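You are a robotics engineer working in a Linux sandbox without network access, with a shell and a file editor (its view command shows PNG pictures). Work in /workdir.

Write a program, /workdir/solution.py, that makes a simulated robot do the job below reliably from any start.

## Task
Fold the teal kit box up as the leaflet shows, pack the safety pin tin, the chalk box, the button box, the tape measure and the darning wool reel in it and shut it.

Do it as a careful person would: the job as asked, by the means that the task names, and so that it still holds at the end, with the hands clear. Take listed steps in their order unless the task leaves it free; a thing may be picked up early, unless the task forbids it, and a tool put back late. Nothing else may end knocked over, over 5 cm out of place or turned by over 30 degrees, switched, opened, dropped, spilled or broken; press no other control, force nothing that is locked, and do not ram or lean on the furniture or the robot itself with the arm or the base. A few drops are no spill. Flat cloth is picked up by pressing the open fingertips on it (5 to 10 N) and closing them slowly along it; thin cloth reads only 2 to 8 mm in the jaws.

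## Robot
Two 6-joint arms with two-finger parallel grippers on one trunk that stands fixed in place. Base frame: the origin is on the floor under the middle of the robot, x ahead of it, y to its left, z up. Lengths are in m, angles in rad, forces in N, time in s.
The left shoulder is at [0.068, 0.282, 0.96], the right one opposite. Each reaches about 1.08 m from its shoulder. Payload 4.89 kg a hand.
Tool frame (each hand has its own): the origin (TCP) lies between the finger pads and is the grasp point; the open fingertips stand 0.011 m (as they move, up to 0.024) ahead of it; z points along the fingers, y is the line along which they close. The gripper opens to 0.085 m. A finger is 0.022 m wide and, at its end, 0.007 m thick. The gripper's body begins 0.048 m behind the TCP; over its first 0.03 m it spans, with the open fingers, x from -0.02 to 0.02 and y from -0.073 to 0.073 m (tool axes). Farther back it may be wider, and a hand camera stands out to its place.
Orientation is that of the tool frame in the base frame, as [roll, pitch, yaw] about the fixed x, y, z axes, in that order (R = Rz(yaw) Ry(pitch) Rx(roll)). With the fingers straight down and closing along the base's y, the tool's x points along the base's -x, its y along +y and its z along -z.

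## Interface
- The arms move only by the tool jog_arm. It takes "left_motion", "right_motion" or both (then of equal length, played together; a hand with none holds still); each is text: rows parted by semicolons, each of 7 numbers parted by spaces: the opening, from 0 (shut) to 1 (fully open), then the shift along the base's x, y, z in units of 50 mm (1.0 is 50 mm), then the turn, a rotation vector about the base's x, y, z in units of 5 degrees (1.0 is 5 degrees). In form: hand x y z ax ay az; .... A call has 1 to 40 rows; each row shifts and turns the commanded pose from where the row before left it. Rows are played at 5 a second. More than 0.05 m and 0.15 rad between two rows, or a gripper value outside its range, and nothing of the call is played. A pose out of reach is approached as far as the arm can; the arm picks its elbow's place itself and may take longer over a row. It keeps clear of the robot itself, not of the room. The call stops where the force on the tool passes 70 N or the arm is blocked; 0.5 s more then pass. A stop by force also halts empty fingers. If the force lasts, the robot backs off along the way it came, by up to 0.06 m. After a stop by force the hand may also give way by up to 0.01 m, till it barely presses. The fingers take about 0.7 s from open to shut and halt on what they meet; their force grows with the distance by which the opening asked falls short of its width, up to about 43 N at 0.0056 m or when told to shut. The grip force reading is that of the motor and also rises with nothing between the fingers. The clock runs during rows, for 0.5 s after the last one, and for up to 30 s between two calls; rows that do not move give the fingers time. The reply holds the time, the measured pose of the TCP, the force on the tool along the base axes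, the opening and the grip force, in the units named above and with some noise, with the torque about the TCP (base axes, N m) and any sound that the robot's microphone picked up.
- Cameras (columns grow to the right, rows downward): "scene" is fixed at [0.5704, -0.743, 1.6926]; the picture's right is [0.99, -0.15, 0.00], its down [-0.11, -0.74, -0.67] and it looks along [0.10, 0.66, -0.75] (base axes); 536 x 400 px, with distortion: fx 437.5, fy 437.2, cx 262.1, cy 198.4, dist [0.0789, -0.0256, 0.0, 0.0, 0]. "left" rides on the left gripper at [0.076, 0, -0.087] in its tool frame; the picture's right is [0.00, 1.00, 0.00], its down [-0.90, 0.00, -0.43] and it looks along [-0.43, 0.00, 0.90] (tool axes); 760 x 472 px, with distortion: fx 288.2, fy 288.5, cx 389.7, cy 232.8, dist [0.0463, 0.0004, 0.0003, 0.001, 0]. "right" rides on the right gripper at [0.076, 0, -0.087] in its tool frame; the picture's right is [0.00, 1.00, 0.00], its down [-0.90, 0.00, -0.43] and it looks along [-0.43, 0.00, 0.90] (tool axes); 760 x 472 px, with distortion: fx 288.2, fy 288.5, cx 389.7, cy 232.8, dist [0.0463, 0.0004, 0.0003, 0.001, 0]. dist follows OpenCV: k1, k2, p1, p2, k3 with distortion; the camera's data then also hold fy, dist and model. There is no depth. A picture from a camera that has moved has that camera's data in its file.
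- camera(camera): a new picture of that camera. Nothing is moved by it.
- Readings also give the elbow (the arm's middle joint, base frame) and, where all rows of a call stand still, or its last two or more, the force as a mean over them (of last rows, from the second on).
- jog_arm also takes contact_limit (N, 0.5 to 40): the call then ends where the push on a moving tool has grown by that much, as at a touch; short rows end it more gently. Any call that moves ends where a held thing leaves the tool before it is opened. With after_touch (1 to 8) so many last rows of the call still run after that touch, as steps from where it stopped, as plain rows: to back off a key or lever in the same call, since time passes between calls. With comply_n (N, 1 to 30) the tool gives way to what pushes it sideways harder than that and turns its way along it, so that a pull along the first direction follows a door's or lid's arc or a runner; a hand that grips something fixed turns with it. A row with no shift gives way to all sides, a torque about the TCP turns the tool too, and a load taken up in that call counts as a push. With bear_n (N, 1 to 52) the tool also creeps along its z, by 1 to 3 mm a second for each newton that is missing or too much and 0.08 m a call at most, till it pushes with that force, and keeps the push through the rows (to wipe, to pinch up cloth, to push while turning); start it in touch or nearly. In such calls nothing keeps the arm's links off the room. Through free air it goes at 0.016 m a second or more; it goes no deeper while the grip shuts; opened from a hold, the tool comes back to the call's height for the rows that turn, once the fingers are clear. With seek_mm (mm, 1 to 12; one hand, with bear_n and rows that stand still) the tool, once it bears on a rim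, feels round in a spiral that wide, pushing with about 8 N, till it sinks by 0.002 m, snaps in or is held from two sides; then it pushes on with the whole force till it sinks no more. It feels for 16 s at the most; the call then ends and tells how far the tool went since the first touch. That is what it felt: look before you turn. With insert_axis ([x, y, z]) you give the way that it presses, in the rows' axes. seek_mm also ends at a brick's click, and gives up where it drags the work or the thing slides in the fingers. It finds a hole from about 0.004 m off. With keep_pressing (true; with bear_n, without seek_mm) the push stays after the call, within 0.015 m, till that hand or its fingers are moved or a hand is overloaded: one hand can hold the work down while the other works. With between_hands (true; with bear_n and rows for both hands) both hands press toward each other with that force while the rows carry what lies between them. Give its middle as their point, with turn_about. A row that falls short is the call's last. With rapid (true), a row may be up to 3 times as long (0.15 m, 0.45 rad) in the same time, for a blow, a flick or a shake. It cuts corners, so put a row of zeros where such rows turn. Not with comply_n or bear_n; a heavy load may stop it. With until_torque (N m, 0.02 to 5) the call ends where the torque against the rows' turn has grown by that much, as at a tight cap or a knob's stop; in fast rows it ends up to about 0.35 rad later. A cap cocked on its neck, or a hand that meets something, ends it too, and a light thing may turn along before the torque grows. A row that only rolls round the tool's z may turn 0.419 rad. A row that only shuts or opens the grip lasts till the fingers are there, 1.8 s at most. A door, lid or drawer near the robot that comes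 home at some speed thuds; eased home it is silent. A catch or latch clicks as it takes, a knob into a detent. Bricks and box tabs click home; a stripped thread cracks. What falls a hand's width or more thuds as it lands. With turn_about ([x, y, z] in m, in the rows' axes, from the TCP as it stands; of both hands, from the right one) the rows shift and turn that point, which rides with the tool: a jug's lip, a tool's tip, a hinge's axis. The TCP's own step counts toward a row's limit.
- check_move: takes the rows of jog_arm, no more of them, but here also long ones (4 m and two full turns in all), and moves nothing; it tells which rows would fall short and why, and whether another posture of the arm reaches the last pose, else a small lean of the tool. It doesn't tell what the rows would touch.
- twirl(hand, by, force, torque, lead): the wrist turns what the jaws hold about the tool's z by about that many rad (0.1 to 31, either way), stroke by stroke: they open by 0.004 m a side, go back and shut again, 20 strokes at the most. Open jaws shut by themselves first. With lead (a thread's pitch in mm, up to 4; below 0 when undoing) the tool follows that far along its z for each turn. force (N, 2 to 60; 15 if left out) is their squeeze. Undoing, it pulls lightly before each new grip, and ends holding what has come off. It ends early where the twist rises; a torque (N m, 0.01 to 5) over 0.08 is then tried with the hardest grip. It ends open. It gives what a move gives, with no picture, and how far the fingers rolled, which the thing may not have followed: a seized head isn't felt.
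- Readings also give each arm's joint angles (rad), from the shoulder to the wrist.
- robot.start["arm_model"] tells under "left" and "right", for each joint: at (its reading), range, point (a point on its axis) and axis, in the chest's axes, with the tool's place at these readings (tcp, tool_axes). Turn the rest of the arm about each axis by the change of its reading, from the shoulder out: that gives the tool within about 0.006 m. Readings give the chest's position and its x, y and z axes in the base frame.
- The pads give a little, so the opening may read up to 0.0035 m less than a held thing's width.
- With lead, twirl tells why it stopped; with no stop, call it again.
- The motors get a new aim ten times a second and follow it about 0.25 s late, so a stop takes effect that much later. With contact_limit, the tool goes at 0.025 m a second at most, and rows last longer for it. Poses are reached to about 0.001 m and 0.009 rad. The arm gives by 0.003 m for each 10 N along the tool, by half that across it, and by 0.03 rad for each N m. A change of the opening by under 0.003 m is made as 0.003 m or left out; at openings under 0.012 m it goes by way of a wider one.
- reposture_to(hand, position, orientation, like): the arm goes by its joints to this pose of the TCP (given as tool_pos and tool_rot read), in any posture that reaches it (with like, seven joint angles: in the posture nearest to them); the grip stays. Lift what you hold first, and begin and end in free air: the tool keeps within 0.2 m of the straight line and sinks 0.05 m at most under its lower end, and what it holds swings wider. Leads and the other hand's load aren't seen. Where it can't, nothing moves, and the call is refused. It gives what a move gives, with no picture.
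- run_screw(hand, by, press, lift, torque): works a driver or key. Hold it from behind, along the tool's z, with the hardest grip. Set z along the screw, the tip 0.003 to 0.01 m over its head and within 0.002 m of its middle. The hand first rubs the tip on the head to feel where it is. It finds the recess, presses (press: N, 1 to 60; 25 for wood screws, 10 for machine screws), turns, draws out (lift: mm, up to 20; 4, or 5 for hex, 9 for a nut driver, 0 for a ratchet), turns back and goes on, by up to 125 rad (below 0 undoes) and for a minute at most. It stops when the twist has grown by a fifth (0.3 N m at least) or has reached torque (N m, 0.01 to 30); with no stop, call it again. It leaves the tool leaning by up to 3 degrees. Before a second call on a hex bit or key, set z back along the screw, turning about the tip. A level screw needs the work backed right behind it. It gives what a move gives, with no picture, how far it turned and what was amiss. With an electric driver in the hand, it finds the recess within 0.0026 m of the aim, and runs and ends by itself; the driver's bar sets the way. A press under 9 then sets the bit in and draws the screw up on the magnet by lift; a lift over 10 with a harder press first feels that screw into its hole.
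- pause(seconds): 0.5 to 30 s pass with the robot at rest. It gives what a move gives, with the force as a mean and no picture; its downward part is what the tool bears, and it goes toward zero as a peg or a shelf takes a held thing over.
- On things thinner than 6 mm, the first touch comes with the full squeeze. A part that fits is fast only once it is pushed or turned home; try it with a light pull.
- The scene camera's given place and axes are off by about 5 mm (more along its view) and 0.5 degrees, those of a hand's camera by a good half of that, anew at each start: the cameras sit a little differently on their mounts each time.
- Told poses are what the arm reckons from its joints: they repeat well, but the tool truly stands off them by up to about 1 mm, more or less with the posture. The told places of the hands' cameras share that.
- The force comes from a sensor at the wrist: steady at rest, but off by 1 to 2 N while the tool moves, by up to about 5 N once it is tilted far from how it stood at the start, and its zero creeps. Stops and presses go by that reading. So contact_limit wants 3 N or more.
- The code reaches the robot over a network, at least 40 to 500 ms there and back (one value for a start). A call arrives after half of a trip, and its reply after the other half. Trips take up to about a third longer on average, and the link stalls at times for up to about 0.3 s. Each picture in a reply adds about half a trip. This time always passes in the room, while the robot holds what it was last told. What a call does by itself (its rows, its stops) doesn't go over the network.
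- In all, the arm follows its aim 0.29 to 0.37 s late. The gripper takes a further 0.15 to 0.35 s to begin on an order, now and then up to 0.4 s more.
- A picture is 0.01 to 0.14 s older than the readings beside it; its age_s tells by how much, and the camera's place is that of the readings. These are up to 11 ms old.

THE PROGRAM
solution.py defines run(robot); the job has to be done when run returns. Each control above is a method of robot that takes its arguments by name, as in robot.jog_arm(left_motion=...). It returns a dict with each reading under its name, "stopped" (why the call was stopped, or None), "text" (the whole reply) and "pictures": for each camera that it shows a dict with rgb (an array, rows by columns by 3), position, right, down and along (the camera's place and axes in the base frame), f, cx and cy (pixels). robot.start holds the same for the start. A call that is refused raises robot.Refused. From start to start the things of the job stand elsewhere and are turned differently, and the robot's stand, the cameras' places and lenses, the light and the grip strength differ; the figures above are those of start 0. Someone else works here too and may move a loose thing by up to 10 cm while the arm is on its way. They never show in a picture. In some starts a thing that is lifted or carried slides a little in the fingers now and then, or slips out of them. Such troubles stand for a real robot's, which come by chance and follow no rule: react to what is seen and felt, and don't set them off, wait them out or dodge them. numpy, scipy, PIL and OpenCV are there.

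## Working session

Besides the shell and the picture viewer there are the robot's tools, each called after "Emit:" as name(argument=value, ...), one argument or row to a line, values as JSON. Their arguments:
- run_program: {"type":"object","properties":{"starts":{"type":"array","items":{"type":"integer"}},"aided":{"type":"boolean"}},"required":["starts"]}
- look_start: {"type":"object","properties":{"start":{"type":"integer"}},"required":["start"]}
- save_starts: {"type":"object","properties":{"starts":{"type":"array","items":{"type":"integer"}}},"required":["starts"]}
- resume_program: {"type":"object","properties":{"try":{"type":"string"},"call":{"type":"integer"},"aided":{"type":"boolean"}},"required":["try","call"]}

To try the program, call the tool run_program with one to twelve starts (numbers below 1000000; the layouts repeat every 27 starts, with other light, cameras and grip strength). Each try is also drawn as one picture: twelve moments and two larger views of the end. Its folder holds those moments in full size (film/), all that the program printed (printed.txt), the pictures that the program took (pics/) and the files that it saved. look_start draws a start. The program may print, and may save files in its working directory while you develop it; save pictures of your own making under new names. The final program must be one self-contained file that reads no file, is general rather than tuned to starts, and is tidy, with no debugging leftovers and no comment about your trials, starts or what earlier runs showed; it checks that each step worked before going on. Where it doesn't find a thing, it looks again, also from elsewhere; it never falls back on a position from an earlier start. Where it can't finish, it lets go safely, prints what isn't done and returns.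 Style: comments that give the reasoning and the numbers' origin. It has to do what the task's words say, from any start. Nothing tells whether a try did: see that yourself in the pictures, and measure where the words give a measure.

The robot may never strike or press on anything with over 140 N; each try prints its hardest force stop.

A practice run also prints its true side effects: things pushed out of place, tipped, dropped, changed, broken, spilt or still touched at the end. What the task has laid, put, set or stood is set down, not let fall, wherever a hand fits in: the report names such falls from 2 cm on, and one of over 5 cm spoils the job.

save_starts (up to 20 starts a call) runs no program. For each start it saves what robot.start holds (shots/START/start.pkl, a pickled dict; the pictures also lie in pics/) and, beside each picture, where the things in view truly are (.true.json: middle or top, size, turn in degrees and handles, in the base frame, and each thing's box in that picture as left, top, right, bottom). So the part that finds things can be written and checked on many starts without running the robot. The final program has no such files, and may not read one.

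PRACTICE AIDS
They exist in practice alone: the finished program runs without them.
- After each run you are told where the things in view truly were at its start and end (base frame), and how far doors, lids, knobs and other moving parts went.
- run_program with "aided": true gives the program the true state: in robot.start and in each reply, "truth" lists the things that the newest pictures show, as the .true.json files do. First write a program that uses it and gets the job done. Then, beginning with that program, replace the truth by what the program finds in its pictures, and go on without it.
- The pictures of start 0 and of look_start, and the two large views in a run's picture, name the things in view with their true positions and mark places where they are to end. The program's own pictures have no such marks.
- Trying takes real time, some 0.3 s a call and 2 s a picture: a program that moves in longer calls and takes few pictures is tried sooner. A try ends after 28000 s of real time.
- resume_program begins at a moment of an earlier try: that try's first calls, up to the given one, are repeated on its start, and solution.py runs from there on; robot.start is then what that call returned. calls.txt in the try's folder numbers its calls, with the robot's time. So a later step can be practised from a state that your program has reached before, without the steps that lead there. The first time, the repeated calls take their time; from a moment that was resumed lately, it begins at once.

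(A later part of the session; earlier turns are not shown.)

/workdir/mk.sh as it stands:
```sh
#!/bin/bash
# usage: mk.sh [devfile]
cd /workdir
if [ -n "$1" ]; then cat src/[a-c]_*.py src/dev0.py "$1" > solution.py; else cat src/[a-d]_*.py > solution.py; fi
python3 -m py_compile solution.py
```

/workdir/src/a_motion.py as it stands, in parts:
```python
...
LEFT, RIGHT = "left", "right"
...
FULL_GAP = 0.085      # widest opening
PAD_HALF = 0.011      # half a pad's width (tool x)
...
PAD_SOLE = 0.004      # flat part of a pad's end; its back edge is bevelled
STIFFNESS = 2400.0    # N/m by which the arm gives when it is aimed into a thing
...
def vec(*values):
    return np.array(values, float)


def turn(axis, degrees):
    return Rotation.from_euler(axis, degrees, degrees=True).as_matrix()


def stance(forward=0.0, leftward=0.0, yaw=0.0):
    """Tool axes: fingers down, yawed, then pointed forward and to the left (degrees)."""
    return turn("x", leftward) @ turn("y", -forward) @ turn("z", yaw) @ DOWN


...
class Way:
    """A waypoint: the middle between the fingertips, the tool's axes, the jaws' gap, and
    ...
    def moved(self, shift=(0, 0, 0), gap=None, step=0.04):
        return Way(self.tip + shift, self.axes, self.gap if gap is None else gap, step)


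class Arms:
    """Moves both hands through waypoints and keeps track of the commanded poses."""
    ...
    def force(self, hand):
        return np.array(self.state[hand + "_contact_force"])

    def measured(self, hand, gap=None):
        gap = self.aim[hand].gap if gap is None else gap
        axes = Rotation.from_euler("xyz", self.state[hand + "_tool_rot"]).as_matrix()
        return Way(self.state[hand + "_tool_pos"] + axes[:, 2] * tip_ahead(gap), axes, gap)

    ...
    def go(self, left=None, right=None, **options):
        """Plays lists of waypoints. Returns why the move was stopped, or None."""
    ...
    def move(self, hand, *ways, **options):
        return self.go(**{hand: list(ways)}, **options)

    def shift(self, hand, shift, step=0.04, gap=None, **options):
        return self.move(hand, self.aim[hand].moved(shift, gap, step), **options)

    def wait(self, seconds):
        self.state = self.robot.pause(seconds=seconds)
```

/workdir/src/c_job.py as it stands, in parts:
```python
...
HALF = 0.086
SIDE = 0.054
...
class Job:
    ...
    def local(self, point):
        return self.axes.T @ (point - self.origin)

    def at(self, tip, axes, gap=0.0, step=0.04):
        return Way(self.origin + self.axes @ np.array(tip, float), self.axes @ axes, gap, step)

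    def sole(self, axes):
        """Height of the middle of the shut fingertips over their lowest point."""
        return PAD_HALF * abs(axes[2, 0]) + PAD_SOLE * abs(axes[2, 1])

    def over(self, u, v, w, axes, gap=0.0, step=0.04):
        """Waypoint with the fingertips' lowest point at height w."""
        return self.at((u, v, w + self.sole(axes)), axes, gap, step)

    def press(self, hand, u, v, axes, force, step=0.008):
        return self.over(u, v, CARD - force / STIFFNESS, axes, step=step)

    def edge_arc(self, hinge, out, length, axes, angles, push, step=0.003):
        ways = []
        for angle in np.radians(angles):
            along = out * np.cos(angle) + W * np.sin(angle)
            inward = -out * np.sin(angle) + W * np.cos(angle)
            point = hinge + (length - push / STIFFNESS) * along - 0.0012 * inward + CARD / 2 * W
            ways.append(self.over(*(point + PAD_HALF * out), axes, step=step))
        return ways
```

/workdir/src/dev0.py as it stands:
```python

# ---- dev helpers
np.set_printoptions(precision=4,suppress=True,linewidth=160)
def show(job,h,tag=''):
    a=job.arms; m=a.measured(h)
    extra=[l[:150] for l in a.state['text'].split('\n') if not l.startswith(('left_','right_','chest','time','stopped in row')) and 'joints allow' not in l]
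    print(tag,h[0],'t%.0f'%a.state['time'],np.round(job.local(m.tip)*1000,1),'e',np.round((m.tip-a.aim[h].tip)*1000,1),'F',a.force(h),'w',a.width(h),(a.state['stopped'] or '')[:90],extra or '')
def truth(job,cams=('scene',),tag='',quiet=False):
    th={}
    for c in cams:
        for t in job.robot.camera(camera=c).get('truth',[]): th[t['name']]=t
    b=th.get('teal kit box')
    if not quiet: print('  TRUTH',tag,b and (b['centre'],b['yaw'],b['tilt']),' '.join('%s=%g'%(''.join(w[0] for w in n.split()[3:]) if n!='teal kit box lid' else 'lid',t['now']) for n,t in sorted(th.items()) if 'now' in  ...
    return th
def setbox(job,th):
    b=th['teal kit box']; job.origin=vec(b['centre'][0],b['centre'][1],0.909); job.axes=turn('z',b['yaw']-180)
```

```bash
cd /workdir
cat runs/016_start0/calls.txt | head -5; python3 - <<'E'
s=open('/workdir/src/c_job.py').read()
i=s.index('    def edge_arc')
s=s[:i]+'''    def lowest(self, hand):
        """The measured fingertips in the box's axes, at the height of their lowest point."""
        way = self.arms.measured(hand)
        return self.local(way.tip) - self.sole(self.axes.T @ way.axes) * W
'''
open('/workdir/src/c_job.py','w').write(s)
E
cat > src/dev.py <<'E'
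def run(robot):
    j=Job(robot); a=j.arms
    setbox(j,truth(j))
    H=stance(0,30,0); K=stance(0,-20,0)
    a.go([j.over(0.157,0.05,0.03,K),j.over(0.157,0.05,-0.0015,K,step=0.01)],[j.over(0.01,-0.045,0.03,H),j.press(RIGHT,0.01,-0.045,H,40)]); show(j,LEFT); show(j,RIGHT)
    floor=j.lowest(LEFT)[2]
    a.move(LEFT,j.over(0.157,0.05,floor,K))
    a.move(LEFT,j.over(0.145,0.05,floor,K,step=0.002),contact_limit=5); show(j,LEFT,'edge')
    e=j.lowest(LEFT)[0]
    a.move(LEFT,j.over(e-0.0015,0.05,floor,K),j.over(e-0.002,0.05,floor+0.007,K,step=0.003),j.over(e-0.002,0.05,floor+0.007,K),j.over(e+0.005,0.05,floor+0.007,K),j.over(e+0.005,0.05,floor+0.007,K),j.over(e+0.005,0.05,floor-0.001,K),j.over(e+0.005,0.05,floor-0.001,K)); show(j,LEFT); truth(j,('left',))
    a.move(LEFT,j.over(e-0.0025,0.05,floor-0.0003,K,step=0.004)); show(j,LEFT)
    def P(an):
        t=np.radians(an)
        if an<=90: return j.over(e-0.0025-SIDE*(1-np.cos(t))+0.0015*np.sin(t),0.05,floor+min(SIDE*np.sin(t),0.041),K,step=0.006)
        return j.over(e-SIDE+0.042*np.cos(t)+0.0015*np.sin(t),0.05,floor+0.0015+0.042*np.sin(t)-0.0015*np.cos(t),K,step=0.006)
    for an in [[5,10],[15,20],[25,30,35,40],[45,50,55,60],[70,80,90],[100,110,120],[130]]:
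        a.move(LEFT,*[P(x) for x in an]); show(j,LEFT,an[-1]); truth(j,('left',))
    a.wait(2)
    a.move(LEFT,P(110),P(90),P(60)); truth(j,('left',))
E
./mk.sh src/dev.py
```

```text
1 3.5 s jog_arm
2 6.5 s jog_arm
3 6.5 s camera
4 9.7 s jog_arm
5 11.4 s jog_arm
```

Emit:
resume_program(
  try="runs/016_start0",
  call=2,
  aided=true,
)

```text
start 0: the program ran to its end; ended at 33 s after 24 calls; force stops 0; side effects: kit box is still touched; picture: runs/017_start0/film.png
truly, at the start (base frame, m): teal kit box middle [0.715, 0.031, 0.91], turned 180.0 degrees; safety pin tin middle [0.715, 0.325, 0.918], turned -86.0 degrees; teal kit box inside top [0.715, 0.03, 0.912], turned 180.0 degrees; chalk box middle [0.63, 0.325, 0.917], turned -93.0 degrees; button box middle [0.67, -0.405, 0.918], turned -85.0 degrees; tape measure middle [0.8, 0.325, 0.918], turned -90.0 degrees; darning wool reel middle [0.77, -0.405, 0.919], turned -90.0 degrees; teal kit box right lid wing middle [0.612, -0.193, 0.91], turned to 0.0 degrees (shut 90.0, open 0.0); teal kit box right back ear middle [0.602, -0.081, 0.91], turned to 0.0 degrees (shut 90.0, open 0.0); teal kit box lid middle [0.715, -0.19, 0.91], turned to 0.0 degrees (shut 90.0, open 0.0); teal kit box back wall middle [0.715, -0.082, 0.91], turned to -0.0 degrees (shut 90.0, open 0.0); teal kit box right side middle [0.602, 0.031, 0.91], turned to -0.0 degrees (shut 90.0, open 0.0); teal kit box right front ear middle [0.602, 0.144, 0.91], turned to -0.0 degrees (shut 90.0, open 0.0); black project board middle [0.715, -0.04, 0.904], turned -90.0 degrees; teal kit box lid flap middle [0.715, -0.293, 0.91], turned to 0.0 degrees (shut 90.0, open 0.0); teal kit box inner wall middle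 [0.715, 0.204, 0.91], turned to -0.0 degrees (shut 90.0, open 0.0)
truly, at the end (base frame, m): teal kit box middle [0.669, 0.03, 0.91], turned -179.0 degrees; safety pin tin middle [0.715, 0.325, 0.918], turned -86.0 degrees; teal kit box inside top [0.669, 0.028, 0.912], turned -179.0 degrees; chalk box middle [0.63, 0.325, 0.917], turned -93.0 degrees; button box middle [0.67, -0.405, 0.918], turned -85.0 degrees; tape measure middle [0.8, 0.325, 0.918], turned -90.0 degrees; darning wool reel middle [0.77, -0.405, 0.919], turned -90.0 degrees; black project board middle [0.715, -0.04, 0.904], turned -90.0 degrees; teal kit box back wall middle [0.671, -0.084, 0.91], turned to 0.0 degrees (shut 90.0, open 0.0); teal kit box left side middle [0.782, 0.032, 0.911], turned to 0.9 degrees (shut 90.0, open 0.0); teal kit box left front ear middle [0.78, 0.144, 0.911], turned to 0.0 degrees (shut 90.0, open 0.0); teal kit box left back ear middle [0.784, -0.081, 0.911], turned to 0.0 degrees (shut 90.0, open 0.0); teal kit box right side middle [0.555, 0.028, 0.91], turned to 0.0 degrees (shut 90.0, open 0.0); teal kit box front wall middle [0.667, 0.143, 0.91], turned to 0.0 degrees (shut 90.0, open 0.0); teal kit box wall top middle [0.666, 0.173, 0.91], turned to -0.0 degrees (shut 90.0, open 0.0); teal kit box lid middle [0.673, -0.191, 0.91], turned to -0.0 degrees (shut 90.0, open 0.0)
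truly, parts that move: teal kit box right lid wing turns from 90 (shut) to 0 (open) degrees: 0 at the start, 0 to 0 on the way, 0 at the end; teal kit box right back ear turns from 90 (shut) to 0 (open) degrees: 0 at the start, 0 to 0 on the way, 0 at the end; teal kit box lid turns from 90 (shut) to 0 (open) degrees: 0 at the start, 0 to 0 on the way, -0 at the end; teal kit box back wall turns from 90 (shut) to 0 (open) degrees: -0 at the start, -0 to -0 on the way, 0 at the end; teal kit box right side turns from 90 (shut) to 0 (open) degrees: -0 at the start, -0 to -0 on the way, 0 at the end; teal kit box right front ear turns from 90 (shut) to 0 (open) degrees: -0 at the start, -0 to -0 on the way, -0 at the end; teal kit box lid flap turns from 90 (shut) to 0 (open) degrees: 0 at the start, 0 to 0 on the way, 0 at the end; teal kit box inner wall turns from 90 (shut) to 0 (open) degrees: -0 at the start, -0 to -0 on the way, 0 at the end
  TRUTH  ([0.67, 0.03, 0.91], -180.0, 0) fw=-0 iw=0 lbe=0 lfe=0 llw=-0 ls=0 lid=-0 lf=0 wt=-0
 l t10 [156.9  50.3   1.4] e [-0.1  0.3  1.6] F [2.1 1.1 1.3] w 0.0  
 r t10 [ 10.2 -45.1   3. ] e [ 0.2 -0.1 14.6] F [-6.5  0.  28.2] w 0.0  
edge l t13 [149.5  50.    1.5] e [0. 0. 0.] F [-1.4  0.9  0.6] w 0.0 stopped in row 6 (left hand): the force on the tool changed by as much as was asked; the c 
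 l t16 [154.4  50.3   1.7] e [-0.1  0.3  1.3] F [-0.2  0.2  3.9] w 0.0  
  TRUTH  ([0.669, 0.03, 0.91], -179.0, 0) bw=0 fw=0 lbe=0 lfe=0 ls=1 lid=-0 rbe=0 rs=0
 l t17 [148.6  50.6   1.8] e [1.6 0.6 0.7] F [5.4 1.5 1.1] w 0.0  
10 l t18 [146.5  49.9  10. ] e [ 0.1 -0.1 -0.8] F [ 0.3  0.3 -1. ] w 0.0  
  TRUTH  ([0.668, 0.03, 0.91], -179.0, 0) bw=0 fw=0 lbe=0 lfe=0 ls=0.9 lid=-0 rbe=0 rs=0
20 l t20 [144.6  50.1  19.4] e [ 0.4  0.1 -0.4] F [ 1.2  0.2 -1.1] w 0.0  
  TRUTH  ([0.668, 0.03, 0.91], -179.0, 0) bw=0 fw=0 lbe=0 lfe=0 ls=0.9 lid=-0 rbe=0 rs=0
40 l t21 [135.2  50.7  35.3] e [-0.1  0.7 -0.8] F [ 0.7  0.9 -1.1] w 0.0  
  TRUTH  ([0.668, 0.03, 0.91], -179.0, 0) bw=0 fw=0 lbe=0 lfe=0 ls=0.9 lid=-0 rbe=0 rs=0
60 l t23 [121.   50.3  41.9] e [-0.3  0.3 -0.5] F [ 1.9  0.4 -1. ] w 0.0  
  TRUTH  ([0.669, 0.03, 0.91], -179.0, 0) bw=0 fw=0 lbe=0 lfe=0 ls=0.9 rbe=0 rs=0 wt=-0
90 l t25 [94.4 50.  42.2] e [-0.1 -0.  -0.2] F [ 0.8 -0.6 -1. ] w 0.0  
  TRUTH  ([0.669, 0.03, 0.91], -179.0, 0) bw=0 fw=0 lbe=0 lfe=0 ls=0.9 rbe=0 rs=0 wt=-0
120 l t26 [75.5 50.3 40.2] e [-0.3  0.3  0.2] F [ 0.9  0.3 -0.9] w 0.0  
  TRUTH  ([0.669, 0.03, 0.91], -179.0, 0) bw=0 fw=0 lbe=0 lfe=0 ls=0.9 rbe=0 rs=0 wt=-0
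130 l t28 [69.4 49.9 35.5] e [-0.2 -0.1 -0.5] F [ 1.3 -0.2 -1.2] w 0.0  
  TRUTH  ([0.669, 0.03, 0.91], -179.0, 0) bw=0 fw=0 lbe=0 lfe=0 ls=0.9 rbe=0 rs=0 wt=-0
  TRUTH  ([0.669, 0.03, 0.91], -179.0, 0) bw=0 fw=0 lbe=0 lfe=0 ls=0.9 rbe=0 rs=0 wt=-0
```

```bash
cd /workdir; cat runs/017_start0/calls.txt | head -5; cat > src/dev.py <<'E'
def run(robot):
    j=Job(robot); a=j.arms
    setbox(j,truth(j))
    H=stance(0,30,0); K=stance(0,-20,0)
    a.go([j.over(0.157,0.05,0.03,K),j.over(0.157,0.05,0.0005,K,step=0.01)],[j.over(0.0,-0.06,0.03,H),j.press(RIGHT,0.0,-0.06,H,40)]); show(j,LEFT)
    a.move(LEFT,j.over(0.1465,0.05,0.0005,K,step=0.003)); show(j,LEFT)
    a.move(LEFT,j.over(0.1465,0.06,0.0005,K,step=0.002)); show(j,LEFT,'+v')
    a.move(LEFT,j.over(0.1465,0.05,0.0005,K,step=0.002)); show(j,LEFT,'-v')
    K=turn('x',-15)@stance(-4,0,90); y=K[:,1]*np.sign(K[0,1]); G=FULL_GAP
    def Q(u,v,w,step=0.04): return j.at(vec(u,v,w+0.011*abs(K[2,0]))-y*G/2,K,G,step)
    a.move(LEFT,a.aim[LEFT].moved(vec(0.01,0,0.03)),Q(0.147,0.05,0.03),Q(0.147,0.05,0.03),Q(0.147,0.05,0.03))
    a.move(LEFT,Q(0.147,0.05,-0.001,0.008)); show(j,LEFT,'floor')
    fl=(a.measured(LEFT).tip-a.aim[LEFT].tip)[2]-0.001+0.0003
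    print(fl)
    a.move(LEFT,Q(0.147,0.05,fl),Q(0.135,0.05,fl,0.003)); show(j,LEFT,'push')
    a.move(LEFT,Q(0.135,0.058,fl,0.002)); show(j,LEFT,'+v')
    a.move(LEFT,Q(0.135,0.052,fl,0.002)); show(j,LEFT,'-v')
    def P(an):
        t=np.radians(an)
        return Q(0.135-SIDE*(1-np.cos(t))+0.0015*np.sin(t),0.052,fl+min(SIDE*np.sin(t),0.041),0.006)
    for an in [[5,10],[15,20],[25,30],[35,40],[45,50,55,60]]:
        a.move(LEFT,*[P(x) for x in an]); show(j,LEFT,an[-1]); truth(j,('left',))
E
./mk.sh src/dev.py
```

```text
1 3.5 s jog_arm
2 6.5 s jog_arm
3 6.5 s camera
4 9.6 s jog_arm
5 11.4 s jog_arm
```

Emit:
resume_program(
  try="runs/016_start0",
  call=2,
  aided=true,
)

```text
start 0: the program ran to its end; ended at 32 s after 20 calls; force stops 0; side effects: kit box is still touched; picture: runs/018_start0/film.png
truly, at the start (base frame, m): teal kit box middle [0.715, 0.031, 0.91], turned 180.0 degrees; safety pin tin middle [0.715, 0.325, 0.918], turned -86.0 degrees; teal kit box inside top [0.715, 0.03, 0.912], turned 180.0 degrees; chalk box middle [0.63, 0.325, 0.917], turned -93.0 degrees; button box middle [0.67, -0.405, 0.918], turned -85.0 degrees; tape measure middle [0.8, 0.325, 0.918], turned -90.0 degrees; darning wool reel middle [0.77, -0.405, 0.919], turned -90.0 degrees; teal kit box right lid wing middle [0.612, -0.193, 0.91], turned to 0.0 degrees (shut 90.0, open 0.0); teal kit box right back ear middle [0.602, -0.081, 0.91], turned to 0.0 degrees (shut 90.0, open 0.0); teal kit box lid middle [0.715, -0.19, 0.91], turned to 0.0 degrees (shut 90.0, open 0.0); teal kit box back wall middle [0.715, -0.082, 0.91], turned to -0.0 degrees (shut 90.0, open 0.0); teal kit box right side middle [0.602, 0.031, 0.91], turned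 to -0.0 degrees (shut 90.0, open 0.0); teal kit box right front ear middle [0.602, 0.144, 0.91], turned to -0.0 degrees (shut 90.0, open 0.0); black project board middle [0.715, -0.04, 0.904], turned -90.0 degrees; teal kit box lid flap middle [0.715, -0.293, 0.91], turned to 0.0 degrees (shut 90.0, open 0.0); teal kit box inner wall middle [0.715, 0.204, 0.91], turned to -0.0 degrees (shut 90.0, open 0.0)
truly, at the end (base frame, m): teal kit box middle [0.669, 0.03, 0.91], turned -179.0 degrees; safety pin tin middle [0.715, 0.325, 0.918], turned -86.0 degrees; teal kit box inside top [0.669, 0.028, 0.912], turned -179.0 degrees; chalk box middle [0.63, 0.325, 0.917], turned -93.0 degrees; button box middle [0.67, -0.405, 0.918], turned -85.0 degrees; tape measure middle [0.8, 0.325, 0.918], turned -90.0 degrees; darning wool reel middle [0.77, -0.405, 0.919], turned -90.0 degrees; teal kit box back wall middle [0.671, -0.083, 0.91], turned to 0.0 degrees (shut 90.0, open 0.0); black project board middle [0.715, -0.04, 0.904], turned -90.0 degrees; teal kit box left side middle [0.782, 0.032, 0.91], turned to 0.0 degrees (shut 90.0, open 0.0); teal kit box left front ear middle [0.78, 0.145, 0.91], turned to 0.0 degrees (shut 90.0, open 0.0); teal kit box front wall middle [0.667, 0.143, 0.91], turned to 0.0 degrees (shut 90.0, open 0.0); teal kit box left back ear middle [0.784, -0.08, 0.91], turned to 0.0 degrees (shut 90.0, open 0.0); teal kit box right back ear middle [0.558, -0.084, 0.91], turned to 0.0 degrees (shut 90.0, open 0.0); teal kit box wall top middle [0.667, 0.173, 0.91], turned to -0.0 degrees (shut 90.0, open 0.0); teal kit box right side middle [0.556, 0.028, 0.91], turned to 0.1 degrees (shut 90.0, open 0.0)
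truly, parts that move: teal kit box right lid wing turns from 90 (shut) to 0 (open) degrees: 0 at the start, 0 to 0 on the way, 0 at the end; teal kit box right back ear turns from 90 (shut) to 0 (open) degrees: 0 at the start, 0 to 0 on the way, 0 at the end; teal kit box lid turns from 90 (shut) to 0 (open) degrees: 0 at the start, 0 to 0 on the way, -0 at the end; teal kit box back wall turns from 90 (shut) to 0 (open) degrees: -0 at the start, -0 to -0 on the way, 0 at the end; teal kit box right side turns from 90 (shut) to 0 (open) degrees: -0 at the start, -0 to 0.1 on the way, 0.1 at the end; teal kit box right front ear turns from 90 (shut) to 0 (open) degrees: -0 at the start, -0 to -0 on the way, -0 at the end; teal kit box lid flap turns from 90 (shut) to 0 (open) degrees: 0 at the start, 0 to 0 on the way, 0 at the end; teal kit box inner wall turns from 90 (shut) to 0 (open) degrees: -0 at the start, -0 to -0 on the way, 0 at the end
  TRUTH  ([0.67, 0.03, 0.91], -180.0, 0) fw=-0 iw=0 lbe=0 lfe=0 llw=-0 ls=0 lid=-0 lf=0 wt=-0
 l t11 [157.   49.7   1.6] e [-0.  -0.3 -0.2] F [ 0.7  0.4 -1.6] w 0.0  
 l t12 [148.9  49.9   2.5] e [ 2.4 -0.1  0.7] F [ 7.9 -1.6 -0.7] w 0.0  
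+v l t14 [148.6  59.1   2.7] e [ 2.1 -0.9  0.9] F [ 7.5 -1.8 -1.3] w 0.0  
-v l t16 [148.5  50.8   2.9] e [2.  0.8 1.1] F [ 7.4 -0.1 -0.7] w 0.0  
floor l t21 [105.1  50.9   5.6] e [0.5 0.2 0.9] F [-0.6  0.8  1.4] w 0.085  
0.00020723437441608818
push l t23 [94.9 50.7  5.8] e [ 2.3 -0.  -0.1] F [ 5.5 -1.1 -1.5] w 0.085  
+v l t24 [94.3 57.2  5.9] e [ 1.7 -1.6  0. ] F [ 4.8 -3.9 -0.5] w 0.085  
-v l t25 [94.2 54.5  5.9] e [ 1.6  1.8 -0. ] F [ 4.4  2.4 -0.4] w 0.085  
10 l t26 [93.6 53.4 13.9] e [ 1.5  0.7 -1.4] F [ 6.2  0.8 -2.6] w 0.085  
  TRUTH  ([0.669, 0.03, 0.91], -179.0, 0) bw=0 fw=0 lbe=0 lfe=0 ls=9 rbe=0 rs=0 wt=-0
20 l t28 [90.2 52.7 24.4] e [ 0.3 -0.   0. ] F [ 0.9  0.4 -1.1] w 0.085  
  TRUTH  ([0.669, 0.03, 0.91], -179.0, 0) bw=0 fw=0 lbe=0 lfe=0 ls=0 rbe=0 rs=0.1 wt=-0
30 l t29 [86.3 52.3 32.7] e [ 0.2 -0.4 -0.2] F [ 0.4  0.4 -0.8] w 0.085  
  TRUTH  ([0.669, 0.03, 0.91], -179.0, 0) bw=0 fw=0 lbe=0 lfe=0 ls=0 rbe=0 rs=0.1 wt=-0
40 l t30 [81.1 52.3 40.7] e [ 0.2 -0.4  0.1] F [ 0.   0.2 -0.7] w 0.085  
  TRUTH  ([0.669, 0.03, 0.91], -179.0, 0) bw=0 fw=0 lbe=0 lfe=0 ls=0 rbe=0 rs=0.1 wt=-0
60 l t32 [67.1 52.2 47. ] e [ 0.2 -0.5  0.1] F [ 0.3  0.3 -0.8] w 0.085  
  TRUTH  ([0.669, 0.03, 0.91], -179.0, 0) bw=0 fw=0 lbe=0 lfe=0 ls=0 rbe=0 rs=0.1 wt=-0
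```

```bash
cd /workdir
cat > src/dev.py <<'E'
def run(robot):
    j=Job(robot); a=j.arms
    setbox(j,truth(j))
    H=stance(0,30,0)
    K=turn('x',-10)@stance(-4,0,90); y=K[:,1]*np.sign(K[0,1]); G=FULL_GAP
    def Q(u,v,w,step=0.04): return j.at(vec(u,v,w+0.011*abs(K[2,0]))-y*G/2,K,G,step)
    a.go([Q(0.147,0.04,0.03),Q(0.147,0.04,-0.001,0.008)],[j.over(0.0,-0.05,0.03,H),j.press(RIGHT,0.0,-0.05,H,45)]); show(j,LEFT); show(j,RIGHT)
    fl=(a.measured(LEFT).tip-a.aim[LEFT].tip)[2]-0.001
    print(fl)
    e=0.1315
    a.move(LEFT,Q(0.147,0.04,fl),Q(e,0.04,fl,0.004)); show(j,LEFT,'push')
    def P(an):
        t=np.radians(an)
        return Q(e-(e-HALF)*(1-np.cos(t))+0.0015*np.sin(t),0.04,fl+min((e-HALF+0.002)*np.sin(t),0.041),0.006)
    for an in [[5,10],[15,20],[25,30],[35,40],[45,50],[55,60],[70,80]]:
        a.move(LEFT,*[P(x) for x in an]); show(j,LEFT,an[-1]); truth(j,('left',))
E
./mk.sh src/dev.py
```

```text
(no output)
```

Emit:
resume_program(
  try="runs/016_start0",
  call=2,
  aided=true,
)

```text
start 0: the program ran to its end; ended at 22 s after 17 calls; force stops 0; side effects: kit box is still touched; picture: runs/019_start0/film.png
truly, at the start (base frame, m): teal kit box middle [0.715, 0.031, 0.91], turned 180.0 degrees; safety pin tin middle [0.715, 0.325, 0.918], turned -86.0 degrees; teal kit box inside top [0.715, 0.03, 0.912], turned 180.0 degrees; chalk box middle [0.63, 0.325, 0.917], turned -93.0 degrees; button box middle [0.67, -0.405, 0.918], turned -85.0 degrees; tape measure middle [0.8, 0.325, 0.918], turned -90.0 degrees; darning wool reel middle [0.77, -0.405, 0.919], turned -90.0 degrees; teal kit box right lid wing middle [0.612, -0.193, 0.91], turned to 0.0 degrees (shut 90.0, open 0.0); teal kit box right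 back ear middle [0.602, -0.081, 0.91], turned to 0.0 degrees (shut 90.0, open 0.0); teal kit box lid middle [0.715, -0.19, 0.91], turned to 0.0 degrees (shut 90.0, open 0.0); teal kit box back wall middle [0.715, -0.082, 0.91], turned to -0.0 degrees (shut 90.0, open 0.0); teal kit box right side middle [0.602, 0.031, 0.91], turned to -0.0 degrees (shut 90.0, open 0.0); teal kit box right front ear middle [0.602, 0.144, 0.91], turned to -0.0 degrees (shut 90.0, open 0.0); black project board middle [0.715, -0.04, 0.904], turned -90.0 degrees; teal kit box lid flap middle [0.715, -0.293, 0.91], turned to 0.0 degrees (shut 90.0, open 0.0); teal kit box inner wall middle [0.715, 0.204, 0.91], turned to -0.0 degrees (shut 90.0, open 0.0)
truly, at the end (base frame, m): teal kit box middle [0.669, 0.03, 0.91], turned -179.0 degrees; safety pin tin middle [0.715, 0.325, 0.918], turned -86.0 degrees; teal kit box inside top [0.669, 0.028, 0.912], turned -179.0 degrees; chalk box middle [0.63, 0.325, 0.917], turned -93.0 degrees; button box middle [0.67, -0.405, 0.918], turned -85.0 degrees; tape measure middle [0.8, 0.325, 0.918], turned -90.0 degrees; darning wool reel middle [0.77, -0.405, 0.919], turned -90.0 degrees; black project board middle [0.715, -0.04, 0.904], turned -90.0 degrees; teal kit box back wall middle [0.671, -0.083, 0.91], turned to 0.0 degrees (shut 90.0, open 0.0); teal kit box left side middle [0.78, 0.032, 0.92], turned to 21.7 degrees (shut 90.0, open 0.0); teal kit box left front ear middle [0.778, 0.145, 0.92], turned to 0.0 degrees (shut 90.0, open 0.0); teal kit box front wall middle [0.667, 0.143, 0.91], turned to 0.0 degrees (shut 90.0, open 0.0); teal kit box left back ear middle [0.782, -0.08, 0.92], turned to 0.0 degrees (shut 90.0, open 0.0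); teal kit box right back ear middle [0.558, -0.085, 0.91], turned to 0.0 degrees (shut 90.0, open 0.0); teal kit box wall top middle [0.666, 0.173, 0.91], turned to -0.0 degrees (shut 90.0, open 0.0); teal kit box right side middle [0.556, 0.028, 0.91], turned to 0.0 degrees (shut 90.0, open 0.0)
truly, parts that move: teal kit box right lid wing turns from 90 (shut) to 0 (open) degrees: 0 at the start, 0 to 0 on the way, 0 at the end; teal kit box right back ear turns from 90 (shut) to 0 (open) degrees: 0 at the start, 0 to 0 on the way, 0 at the end; teal kit box lid turns from 90 (shut) to 0 (open) degrees: 0 at the start, 0 to 0 on the way, -0 at the end; teal kit box back wall turns from 90 (shut) to 0 (open) degrees: -0 at the start, -0 to -0 on the way, 0 at the end; teal kit box right side turns from 90 (shut) to 0 (open) degrees: -0 at the start, -0 to -0 on the way, 0 at the end; teal kit box right front ear turns from 90 (shut) to 0 (open) degrees: -0 at the start, -0 to -0 on the way, -0 at the end; teal kit box lid flap turns from 90 (shut) to 0 (open) degrees: 0 at the start, 0 to 0 on the way, 0 at the end; teal kit box inner wall turns from 90 (shut) to 0 (open) degrees: -0 at the start, -0 to -0 on the way, 0 at the end
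  TRUTH  ([0.67, 0.03, 0.91], -180.0, 0) fw=-0 iw=0 lbe=0 lfe=0 llw=-0 ls=0 lid=-0 lf=0 wt=-0
 l t10 [104.   40.4   4.7] e [-0.6 -0.1  0.9] F [-0.2 -0.2  0.7] w 0.0846  
 r t10 [  0.2 -49.9   2.9] e [ 0.2  0.1 16.6] F [-7.3  0.2 32.2] w 0.0  
-0.00011450339955742985
push l t12 [93.8 41.3  6.2] e [4.7 0.8 1.5] F [18.2 -0.1  0.1] w 0.085  
10 l t13 [92.3 41.6 14.4] e [3.7 1.1 1.4] F [13.6  1.8 -2.2] w 0.085  
  TRUTH  ([0.669, 0.03, 0.91], -179.0, 0) bw=0 fw=0 lbe=0 lfe=0 ls=11.4 rbe=0 rs=0 wt=-0
20 l t14 [90.2 41.4 21.9] e [3.3 0.9 0.9] F [11.5  1.6 -1.5] w 0.085  
  TRUTH  ([0.669, 0.03, 0.91], -179.0, 0) bw=0 fw=0 lbe=0 lfe=0 ls=19.4 rbe=0 rs=0 wt=-0
30 l t16 [86.3 41.5 30. ] e [2.6 1.  1.5] F [10.6  0.1  0.3] w 0.085  
  TRUTH  ([0.669, 0.03, 0.91], -179.0, 0) bw=0 fw=0 lbe=0 lfe=0 ls=28.8 rbe=0 rs=0 wt=-0
40 l t17 [81.7 41.6 37. ] e [2.3 1.1 1.8] F [9.9 1.3 1.1] w 0.085  
  TRUTH  ([0.669, 0.03, 0.91], -179.0, 0) bw=0 fw=0 lbe=0 lfe=0 ls=37.9 rbe=0 rs=0 wt=-0
50 l t18 [76.  41.5 43.1] e [2. 1. 2.] F [7.9 1.5 0.9] w 0.085  
  TRUTH  ([0.669, 0.03, 0.91], -179.0, 0) bw=0 fw=0 lbe=0 lfe=0 ls=47 rbe=0 rs=0 wt=-0
60 l t20 [67.2 40.2 45.1] e [-0.4 -0.3 -0.6] F [ 0.9 -0.6 -0.4] w 0.0846  
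  TRUTH  ([0.669, 0.03, 0.91], -179.0, 0) bw=0 fw=0 lbe=0 lfe=0 ls=21.7 rbe=0 rs=0 wt=-0
80 l t22 [53.5 40.  45.7] e [ 0.5 -0.5 -0. ] F [ 0.2  0.1 -0.6] w 0.0846  
  TRUTH  ([0.669, 0.03, 0.91], -179.0, 0) bw=0 fw=0 lbe=0 lfe=0 ls=21.7 rbe=0 rs=0 wt=-0
```

```bash
cd /workdir
cat > src/c_job.py <<'E'


# ---------------------------------------------------------------- the box
CARD = 0.003
HALF = 0.086
SIDE = 0.054
EAR_HINGE = 0.0835
U, V, W = np.eye(3)
SET_TIME = 3.0


def swing(out, degrees):
    """Direction of a panel that lay flat along `out`, and its inward normal."""
    c, s = np.cos(np.radians(degrees)), np.sin(np.radians(degrees))
    return c * out + s * W, -s * out + c * W


class Job:
    def __init__(self, robot):
        self.robot = robot
        self.arms = Arms(robot)
        self.origin, self.axes = np.zeros(3), np.eye(3)

    def local(self, point):
        return self.axes.T @ (point - self.origin)

    def at(self, tip, axes, gap=0.0, step=0.04):
        return Way(self.origin + self.axes @ np.array(tip, float), self.axes @ axes, gap, step)

    def over(self, u, v, w, axes, step=0.04):
        """Shut fingers, with their lowest point at height w."""
        sole = PAD_HALF * abs(axes[2, 0]) + PAD_SOLE * abs(axes[2, 1])
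        return self.at((u, v, w + sole), axes, 0.0, step)

    def pad(self, point, axes, toward, gap, step=0.04):
        """The lower rim of the gripping face of the finger on the `toward` side at a point."""
        across = axes[:, 1] * np.sign(axes[:, 1] @ toward)
        return self.at(point - across * gap / 2 + PAD_HALF * abs(axes[2, 0]) * W, axes, gap, step)

    def hold_ways(self, u, v, axes, force, height=0.09):
        return [self.over(u, v, height, axes), self.over(u, v, 0.012, axes),
                self.over(u, v, CARD - force / STIFFNESS, axes, step=0.007)]

    def lift_edge(self, hand, hinge, out, length, axes, gap, push, angle, floor=-0.001):
        arms = self.arms
        edge = hinge + length * out
        arms.move(hand, self.pad(edge + 0.007 * out + 0.012 * W, axes, out, gap),
                  self.pad(edge + 0.007 * out + floor * W, axes, out, gap, 0.007))
        zero = arms.force(hand)
        depth = 0.004
        for _ in range(3):
            arms.move(hand, self.pad(edge - depth * out + floor * W, axes, out, gap, 0.004))
            felt = (arms.force(hand) - zero) @ (self.axes @ out)
            show(self, hand, 'push %.1f' % felt)
            if felt > 0.8 * push:
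                break
            depth += min((push - felt) / 3000, 0.004)
        ways = []
        for degrees in np.arange(5, angle + 1, 5):
            along, inward = swing(out, degrees)
            ways.append(self.pad(hinge + (length - depth) * along + CARD / 2 * (W - inward) + floor * W,
                                 axes, out, gap, 0.006))
        arms.move(hand, *ways)
        show(self, hand, 'lifted')

    def bend(self, hand, hinge, out, length, axes, gap, first, last, under=0.011):
        lean = (axes[:, 2] @ out) / axes[2, 2]

        def way(degrees, step=0.007):
            along, inward = swing(out, degrees)
            face = hinge + CARD / 2 * (W - inward)
            if degrees < 90:
                point = face + (length - 0.003) * along - under * (W + lean * out)
                point[2] = max(point[2], 0.001)
            else:
                point = face + (length - under) * along
            return self.pad(point, axes, out, gap, step)

        start = way(first)
        clear = self.axes @ (0.012 * out)
        now = self.arms.aim[hand]
        away = (start.tip + clear - now.tip) * vec(1, 1, 0)
        self.arms.move(hand, now.moved(away, step=0.012), start.moved(clear, step=0.015),
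                       *[way(d) for d in np.linspace(first, last, int((last - first) / 8) + 1)])
        show(self, hand, 'bent')
        self.arms.wait(SET_TIME)
        if DEV: truth(self,(hand,))
        back = [way(d, 0.016) for d in np.linspace(last, 90, 5)[1:]]
        self.arms.move(hand, *back, back[-1].moved(self.axes @ (0.02 * out + 0.01 * W), step=0.015),
                       back[-1].moved(self.axes @ (0.02 * out + 0.05 * W)))

    def fold_side(self, hand, su):
        sv = 1 if hand == LEFT else -1
        other = RIGHT if hand == LEFT else LEFT
        out, hinge = su * U, vec(su * HALF, sv * 0.04, 0)
        axes = turn("x", -10 * sv) @ stance(-4 * su, 0, -90 * sv)
        start = self.pad(hinge + (SIDE + 0.007) * out + 0.04 * W, axes, out, FULL_GAP)
        self.arms.go(**{hand: [start.moved(0.05 * W), start],
                        other: self.hold_ways(0, -0.05 * sv, stance(0, 30 * sv), 42)})
        self.lift_edge(hand, hinge, out, SIDE, axes, FULL_GAP, 14, 40, -0.001 if su > 0 else -0.004)
        self.bend(hand, hinge, out, SIDE, axes, FULL_GAP, 17, 130)

    def fold_ear(self, hand, su, sv):
        out, on = su * U, sv * V
        corner = vec(su * HALF, sv * EAR_HINGE, 0.030)
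        axes = stance(0, -12 * sv, -90 * sv)

        def way(inward, beyond, gap, up=0.0, step=0.012):
            return self.at(corner - inward * out + beyond * on + up * W, axes, gap, step)

        wide, tight = 0.062, 0.0235
        self.arms.move(hand, way(-0.05, 0.036, 0, 0.06, 0.04), way(-0.05, 0.036, 0, 0, 0.02),
                       way(-0.01, 0.036, 0), way(0.004, 0.028, 0), way(0.010, 0.018, 0),
                       way(0.010, 0.018, wide, step=0.03), way(0.010, 0.018, wide))
        show(self, hand, 'ear 90')
        if DEV: truth(self,(hand,))
        middle = tight / 2 - 0.003
        self.arms.move(hand, way(0.008, 0.0, wide, step=0.008), way(0.002, -0.016, wide, step=0.008),
                       way(middle - 0.006, -0.026, 0.042, step=0.005),
                       way(middle, -0.026, tight, step=0.005))
        self.arms.wait(SET_TIME)
        show(self, hand, 'ear pinch')
        if DEV: truth(self,(hand,))
        self.arms.move(hand, way(middle - 0.006, -0.026, 0.05, step=0.01), way(middle - 0.006, -0.026, 0.05),
                       way(middle - 0.006, -0.026, 0.05, 0.07, 0.02))
E
echo "DEV=True" >> src/dev0.py
cat > src/dev.py <<'E'
def run(robot):
    j=Job(robot); a=j.arms
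    setbox(j,truth(j))
    j.fold_side(LEFT,1); truth(j)
    a.shift(RIGHT,vec(0,-0.02,0.08))
    j.fold_side(RIGHT,-1); truth(j)
    a.shift(LEFT,vec(0,0,0.008))
    j.fold_ear(RIGHT,-1,-1); truth(j,('scene','right'))
    j.fold_ear(RIGHT,1,-1); truth(j,('scene','right'))
E
./mk.sh src/dev.py
```

```text
(no output)
```

Emit:
resume_program(
  try="runs/016_start0",
  call=2,
  aided=true,
)

```text
start 0: the program ran to its end; ended at 82 s after 38 calls; force stops 0; side effects: kit box is still touched; picture: runs/020_start0/film.png
truly, at the start (base frame, m): teal kit box middle [0.715, 0.031, 0.91], turned 180.0 degrees; safety pin tin middle [0.715, 0.325, 0.918], turned -86.0 degrees; teal kit box inside top [0.715, 0.03, 0.912], turned 180.0 degrees; chalk box middle [0.63, 0.325, 0.917], turned -93.0 degrees; button box middle [0.67, -0.405, 0.918], turned -85.0 degrees; tape measure middle [0.8, 0.325, 0.918], turned -90.0 degrees; darning wool reel middle [0.77, -0.405, 0.919], turned -90.0 degrees; teal kit box right lid wing middle [0.612, -0.193, 0.91], turned to 0.0 degrees (shut 90.0, open 0.0); teal kit box right back ear middle [0.602, -0.081, 0.91], turned to 0.0 degrees (shut 90.0, open 0.0); teal kit box lid middle [0.715, -0.19, 0.91], turned to 0.0 degrees (shut 90.0, open 0.0); teal kit box back wall middle [0.715, -0.082, 0.91], turned to -0.0 degrees (shut 90.0, open 0.0); teal kit box right side middle [0.602, 0.031, 0.91], turned to -0.0 degrees (shut 90.0, open 0.0); teal kit box right front ear middle [0.602, 0.144, 0.91], turned to -0.0 degrees (shut 90.0, open 0.0); black project board middle [0.715, -0.04, 0.904], turned -90.0 degrees; teal kit box lid flap middle [0.715, -0.293, 0.91], turned to 0.0 degrees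 (shut 90.0, open 0.0); teal kit box inner wall middle [0.715, 0.204, 0.91], turned to -0.0 degrees (shut 90.0, open 0.0)
truly, at the end (base frame, m): teal kit box middle [0.671, 0.03, 0.91], turned -179.0 degrees; safety pin tin middle [0.716, 0.325, 0.918], turned -86.0 degrees; teal kit box inside top [0.671, 0.028, 0.912], turned -179.0 degrees; chalk box middle [0.631, 0.325, 0.917], turned -93.0 degrees; button box middle [0.67, -0.405, 0.918], turned -85.0 degrees; tape measure middle [0.801, 0.325, 0.918], turned -90.0 degrees; darning wool reel middle [0.77, -0.405, 0.919], turned -90.0 degrees; teal kit box front wall middle [0.669, 0.143, 0.91], turned to 0.0 degrees (shut 90.0, open 0.0); teal kit box wall top middle [0.668, 0.173, 0.91], turned to -0.0 degrees (shut 90.0, open 0.0); teal kit box left back ear middle [0.742, -0.053, 0.946], turned to 87.5 degrees (shut 90.0, open 0.0); teal kit box left front ear middle [0.766, 0.144, 0.935], turned to 0.0 degrees (shut 90.0, open 0.0); teal kit box right front ear middle [0.571, 0.141, 0.934], turned to 0.0 degrees (shut 90.0, open 0.0); teal kit box inner wall middle [0.668, 0.202, 0.91], turned to 0.0 degrees (shut 90.0, open 0.0); teal kit box left side middle [0.768, 0.031, 0.935], turned to 67.5 degrees (shut 90.0, open 0.0); teal kit box right side middle [0.573, 0.028, 0.935], turned to 65.1 degrees (shut 90.0, open 0.0); black project board middle [0.715, -0.04, 0.904], turned -90.0 degrees
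truly, parts that move: teal kit box right lid wing turns from 90 (shut) to 0 (open) degrees: 0 at the start, 0 to 0 on the way, 0 at the end; teal kit box right back ear turns from 90 (shut) to 0 (open) degrees: 0 at the start, 0 to 151.1 on the way, 86.2 at the end; teal kit box lid turns from 90 (shut) to 0 (open) degrees: 0 at the start, 0 to 0 on the way, -0 at the end; teal kit box back wall turns from 90 (shut) to 0 (open) degrees: -0 at the start, -0 to -0 on the way, -0 at the end; teal kit box right side turns from 90 (shut) to 0 (open) degrees: -0 at the start, -0 to 126.6 on the way, 65.1 at the end; teal kit box right front ear turns from 90 (shut) to 0 (open) degrees: -0 at the start, -0 to -0 on the way, 0 at the end; teal kit box lid flap turns from 90 (shut) to 0 (open) degrees: 0 at the start, 0 to 0 on the way, 0 at the end; teal kit box inner wall turns from 90 (shut) to 0 (open) degrees: -0 at the start, -0 to -0 on the way, 0 at the end
  TRUTH  ([0.67, 0.03, 0.91], -180.0, 0) fw=-0 iw=0 lbe=0 lfe=0 llw=-0 ls=0 lid=-0 lf=0 wt=-0
push 6.5 l t14 [95.4 40.3  4.4] e [ 1.8 -0.2  0.6] F [6.5 0.9 1. ] w 0.085  
push 12.1 l t14 [95.1 40.6  4.4] e [4.  0.  0.6] F [12.1  0.3 -1. ] w 0.085  
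lifted l t17 [83.6 40.7 35.9] e [2.6 0.2 1.2] F [9.  1.1 0.2] w 0.085  
bent l t23 [18.1 40.4 40.9] e [ 1.  -0.1  0.7] F [3.5 0.  1.2] w 0.085  
  TRUTH  ([0.669, 0.03, 0.91], -179.0, 0) bw=0 fw=0 lbe=0 lfe=0 ls=125.4 rbe=0 rs=0 wt=-0
  TRUTH  ([0.669, 0.03, 0.91], -179.0, 0) bw=0 fw=0 lbe=0 lfe=0 ls=70.7 lid=-0 rbe=0 rs=0
push 14.1 r t38 [-97.1 -40.4   1.3] e [-3.4  0.1  0.5] F [-14.4  -1.3   0.7] w 0.085  
lifted r t41 [-84.8 -40.4  35. ] e [-2.   0.1  1.7] F [-10.2   0.7   1.6] w 0.085  
bent r t47 [-17.3 -40.6  41. ] e [-0.2 -0.1  0.8] F [-3.7  2.4  1.5] w 0.085  
  TRUTH  ([0.671, 0.03, 0.91], -179.0, 0) bw=0 fw=0 lfe=0 ls=70.6 rbe=0 rfe=0 rs=126.6 wt=-0
  TRUTH  ([0.671, 0.03, 0.91], -179.0, 0) bw=0 fw=0 iw=0 lbe=0 lfe=0 ls=70.6 rbe=0 rfe=0 rs=71.4 wt=-0
ear 90 r t58 [ -75.1 -101.7   30.4] e [ 0.9 -0.2  0.4] F [0.1 0.  0. ] w 0.062  
  TRUTH  ([0.671, 0.03, 0.91], -179.0, 0) bw=0 fw=0 iw=0 lfe=0 ls=70.5 rbe=83.1 rfe=0 rlw=0 rs=80.2 wt=-0
ear pinch r t65 [-76.7 -57.2  29.7] e [ 0.5  0.3 -0.3] F [-0.7 -0.2 -1.5] w 0.0242  
  TRUTH  ([0.671, 0.03, 0.91], -179.0, 0) bw=0 fw=0 iw=0 lfe=0 ls=70.5 rbe=151 rfe=0 rlw=0 rs=87.7 wt=-0
  TRUTH  ([0.671, 0.03, 0.91], -179.0, 0) bw=0 fw=0 iw=0 lbe=0 lfe=0 ls=70.5 rbe=86.3 rfe=0 rs=65.1 wt=-0
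ear 90 r t72 [  76.4 -101.6   30.1] e [ 0.4 -0.1  0.1] F [-0.2 -0.3 -0.4] w 0.062  
  TRUTH  ([0.671, 0.03, 0.91], -179.0, 0) bw=0 fw=0 iw=0 lbe=82.5 lfe=0 llw=0 ls=78.5 rfe=0 rs=65.1 wt=-0
ear pinch r t80 [ 78.3 -57.7  30.5] e [ 1.  -0.2  0.5] F [ 1.4  0.5 -0.8] w 0.0222  
  TRUTH  ([0.671, 0.03, 0.91], -179.0, 0) bw=0 fw=0 iw=0 lbe=151.2 lfe=0 ls=89.7 rbe=86.3 rfe=0 rs=65.1 wt=-0
  TRUTH  ([0.671, 0.03, 0.91], -179.0, 0) bw=-0 fw=0 iw=0 lbe=87.5 lfe=0 ls=67.5 rbe=86.2 rfe=0 rs=65.1 wt=-0
```

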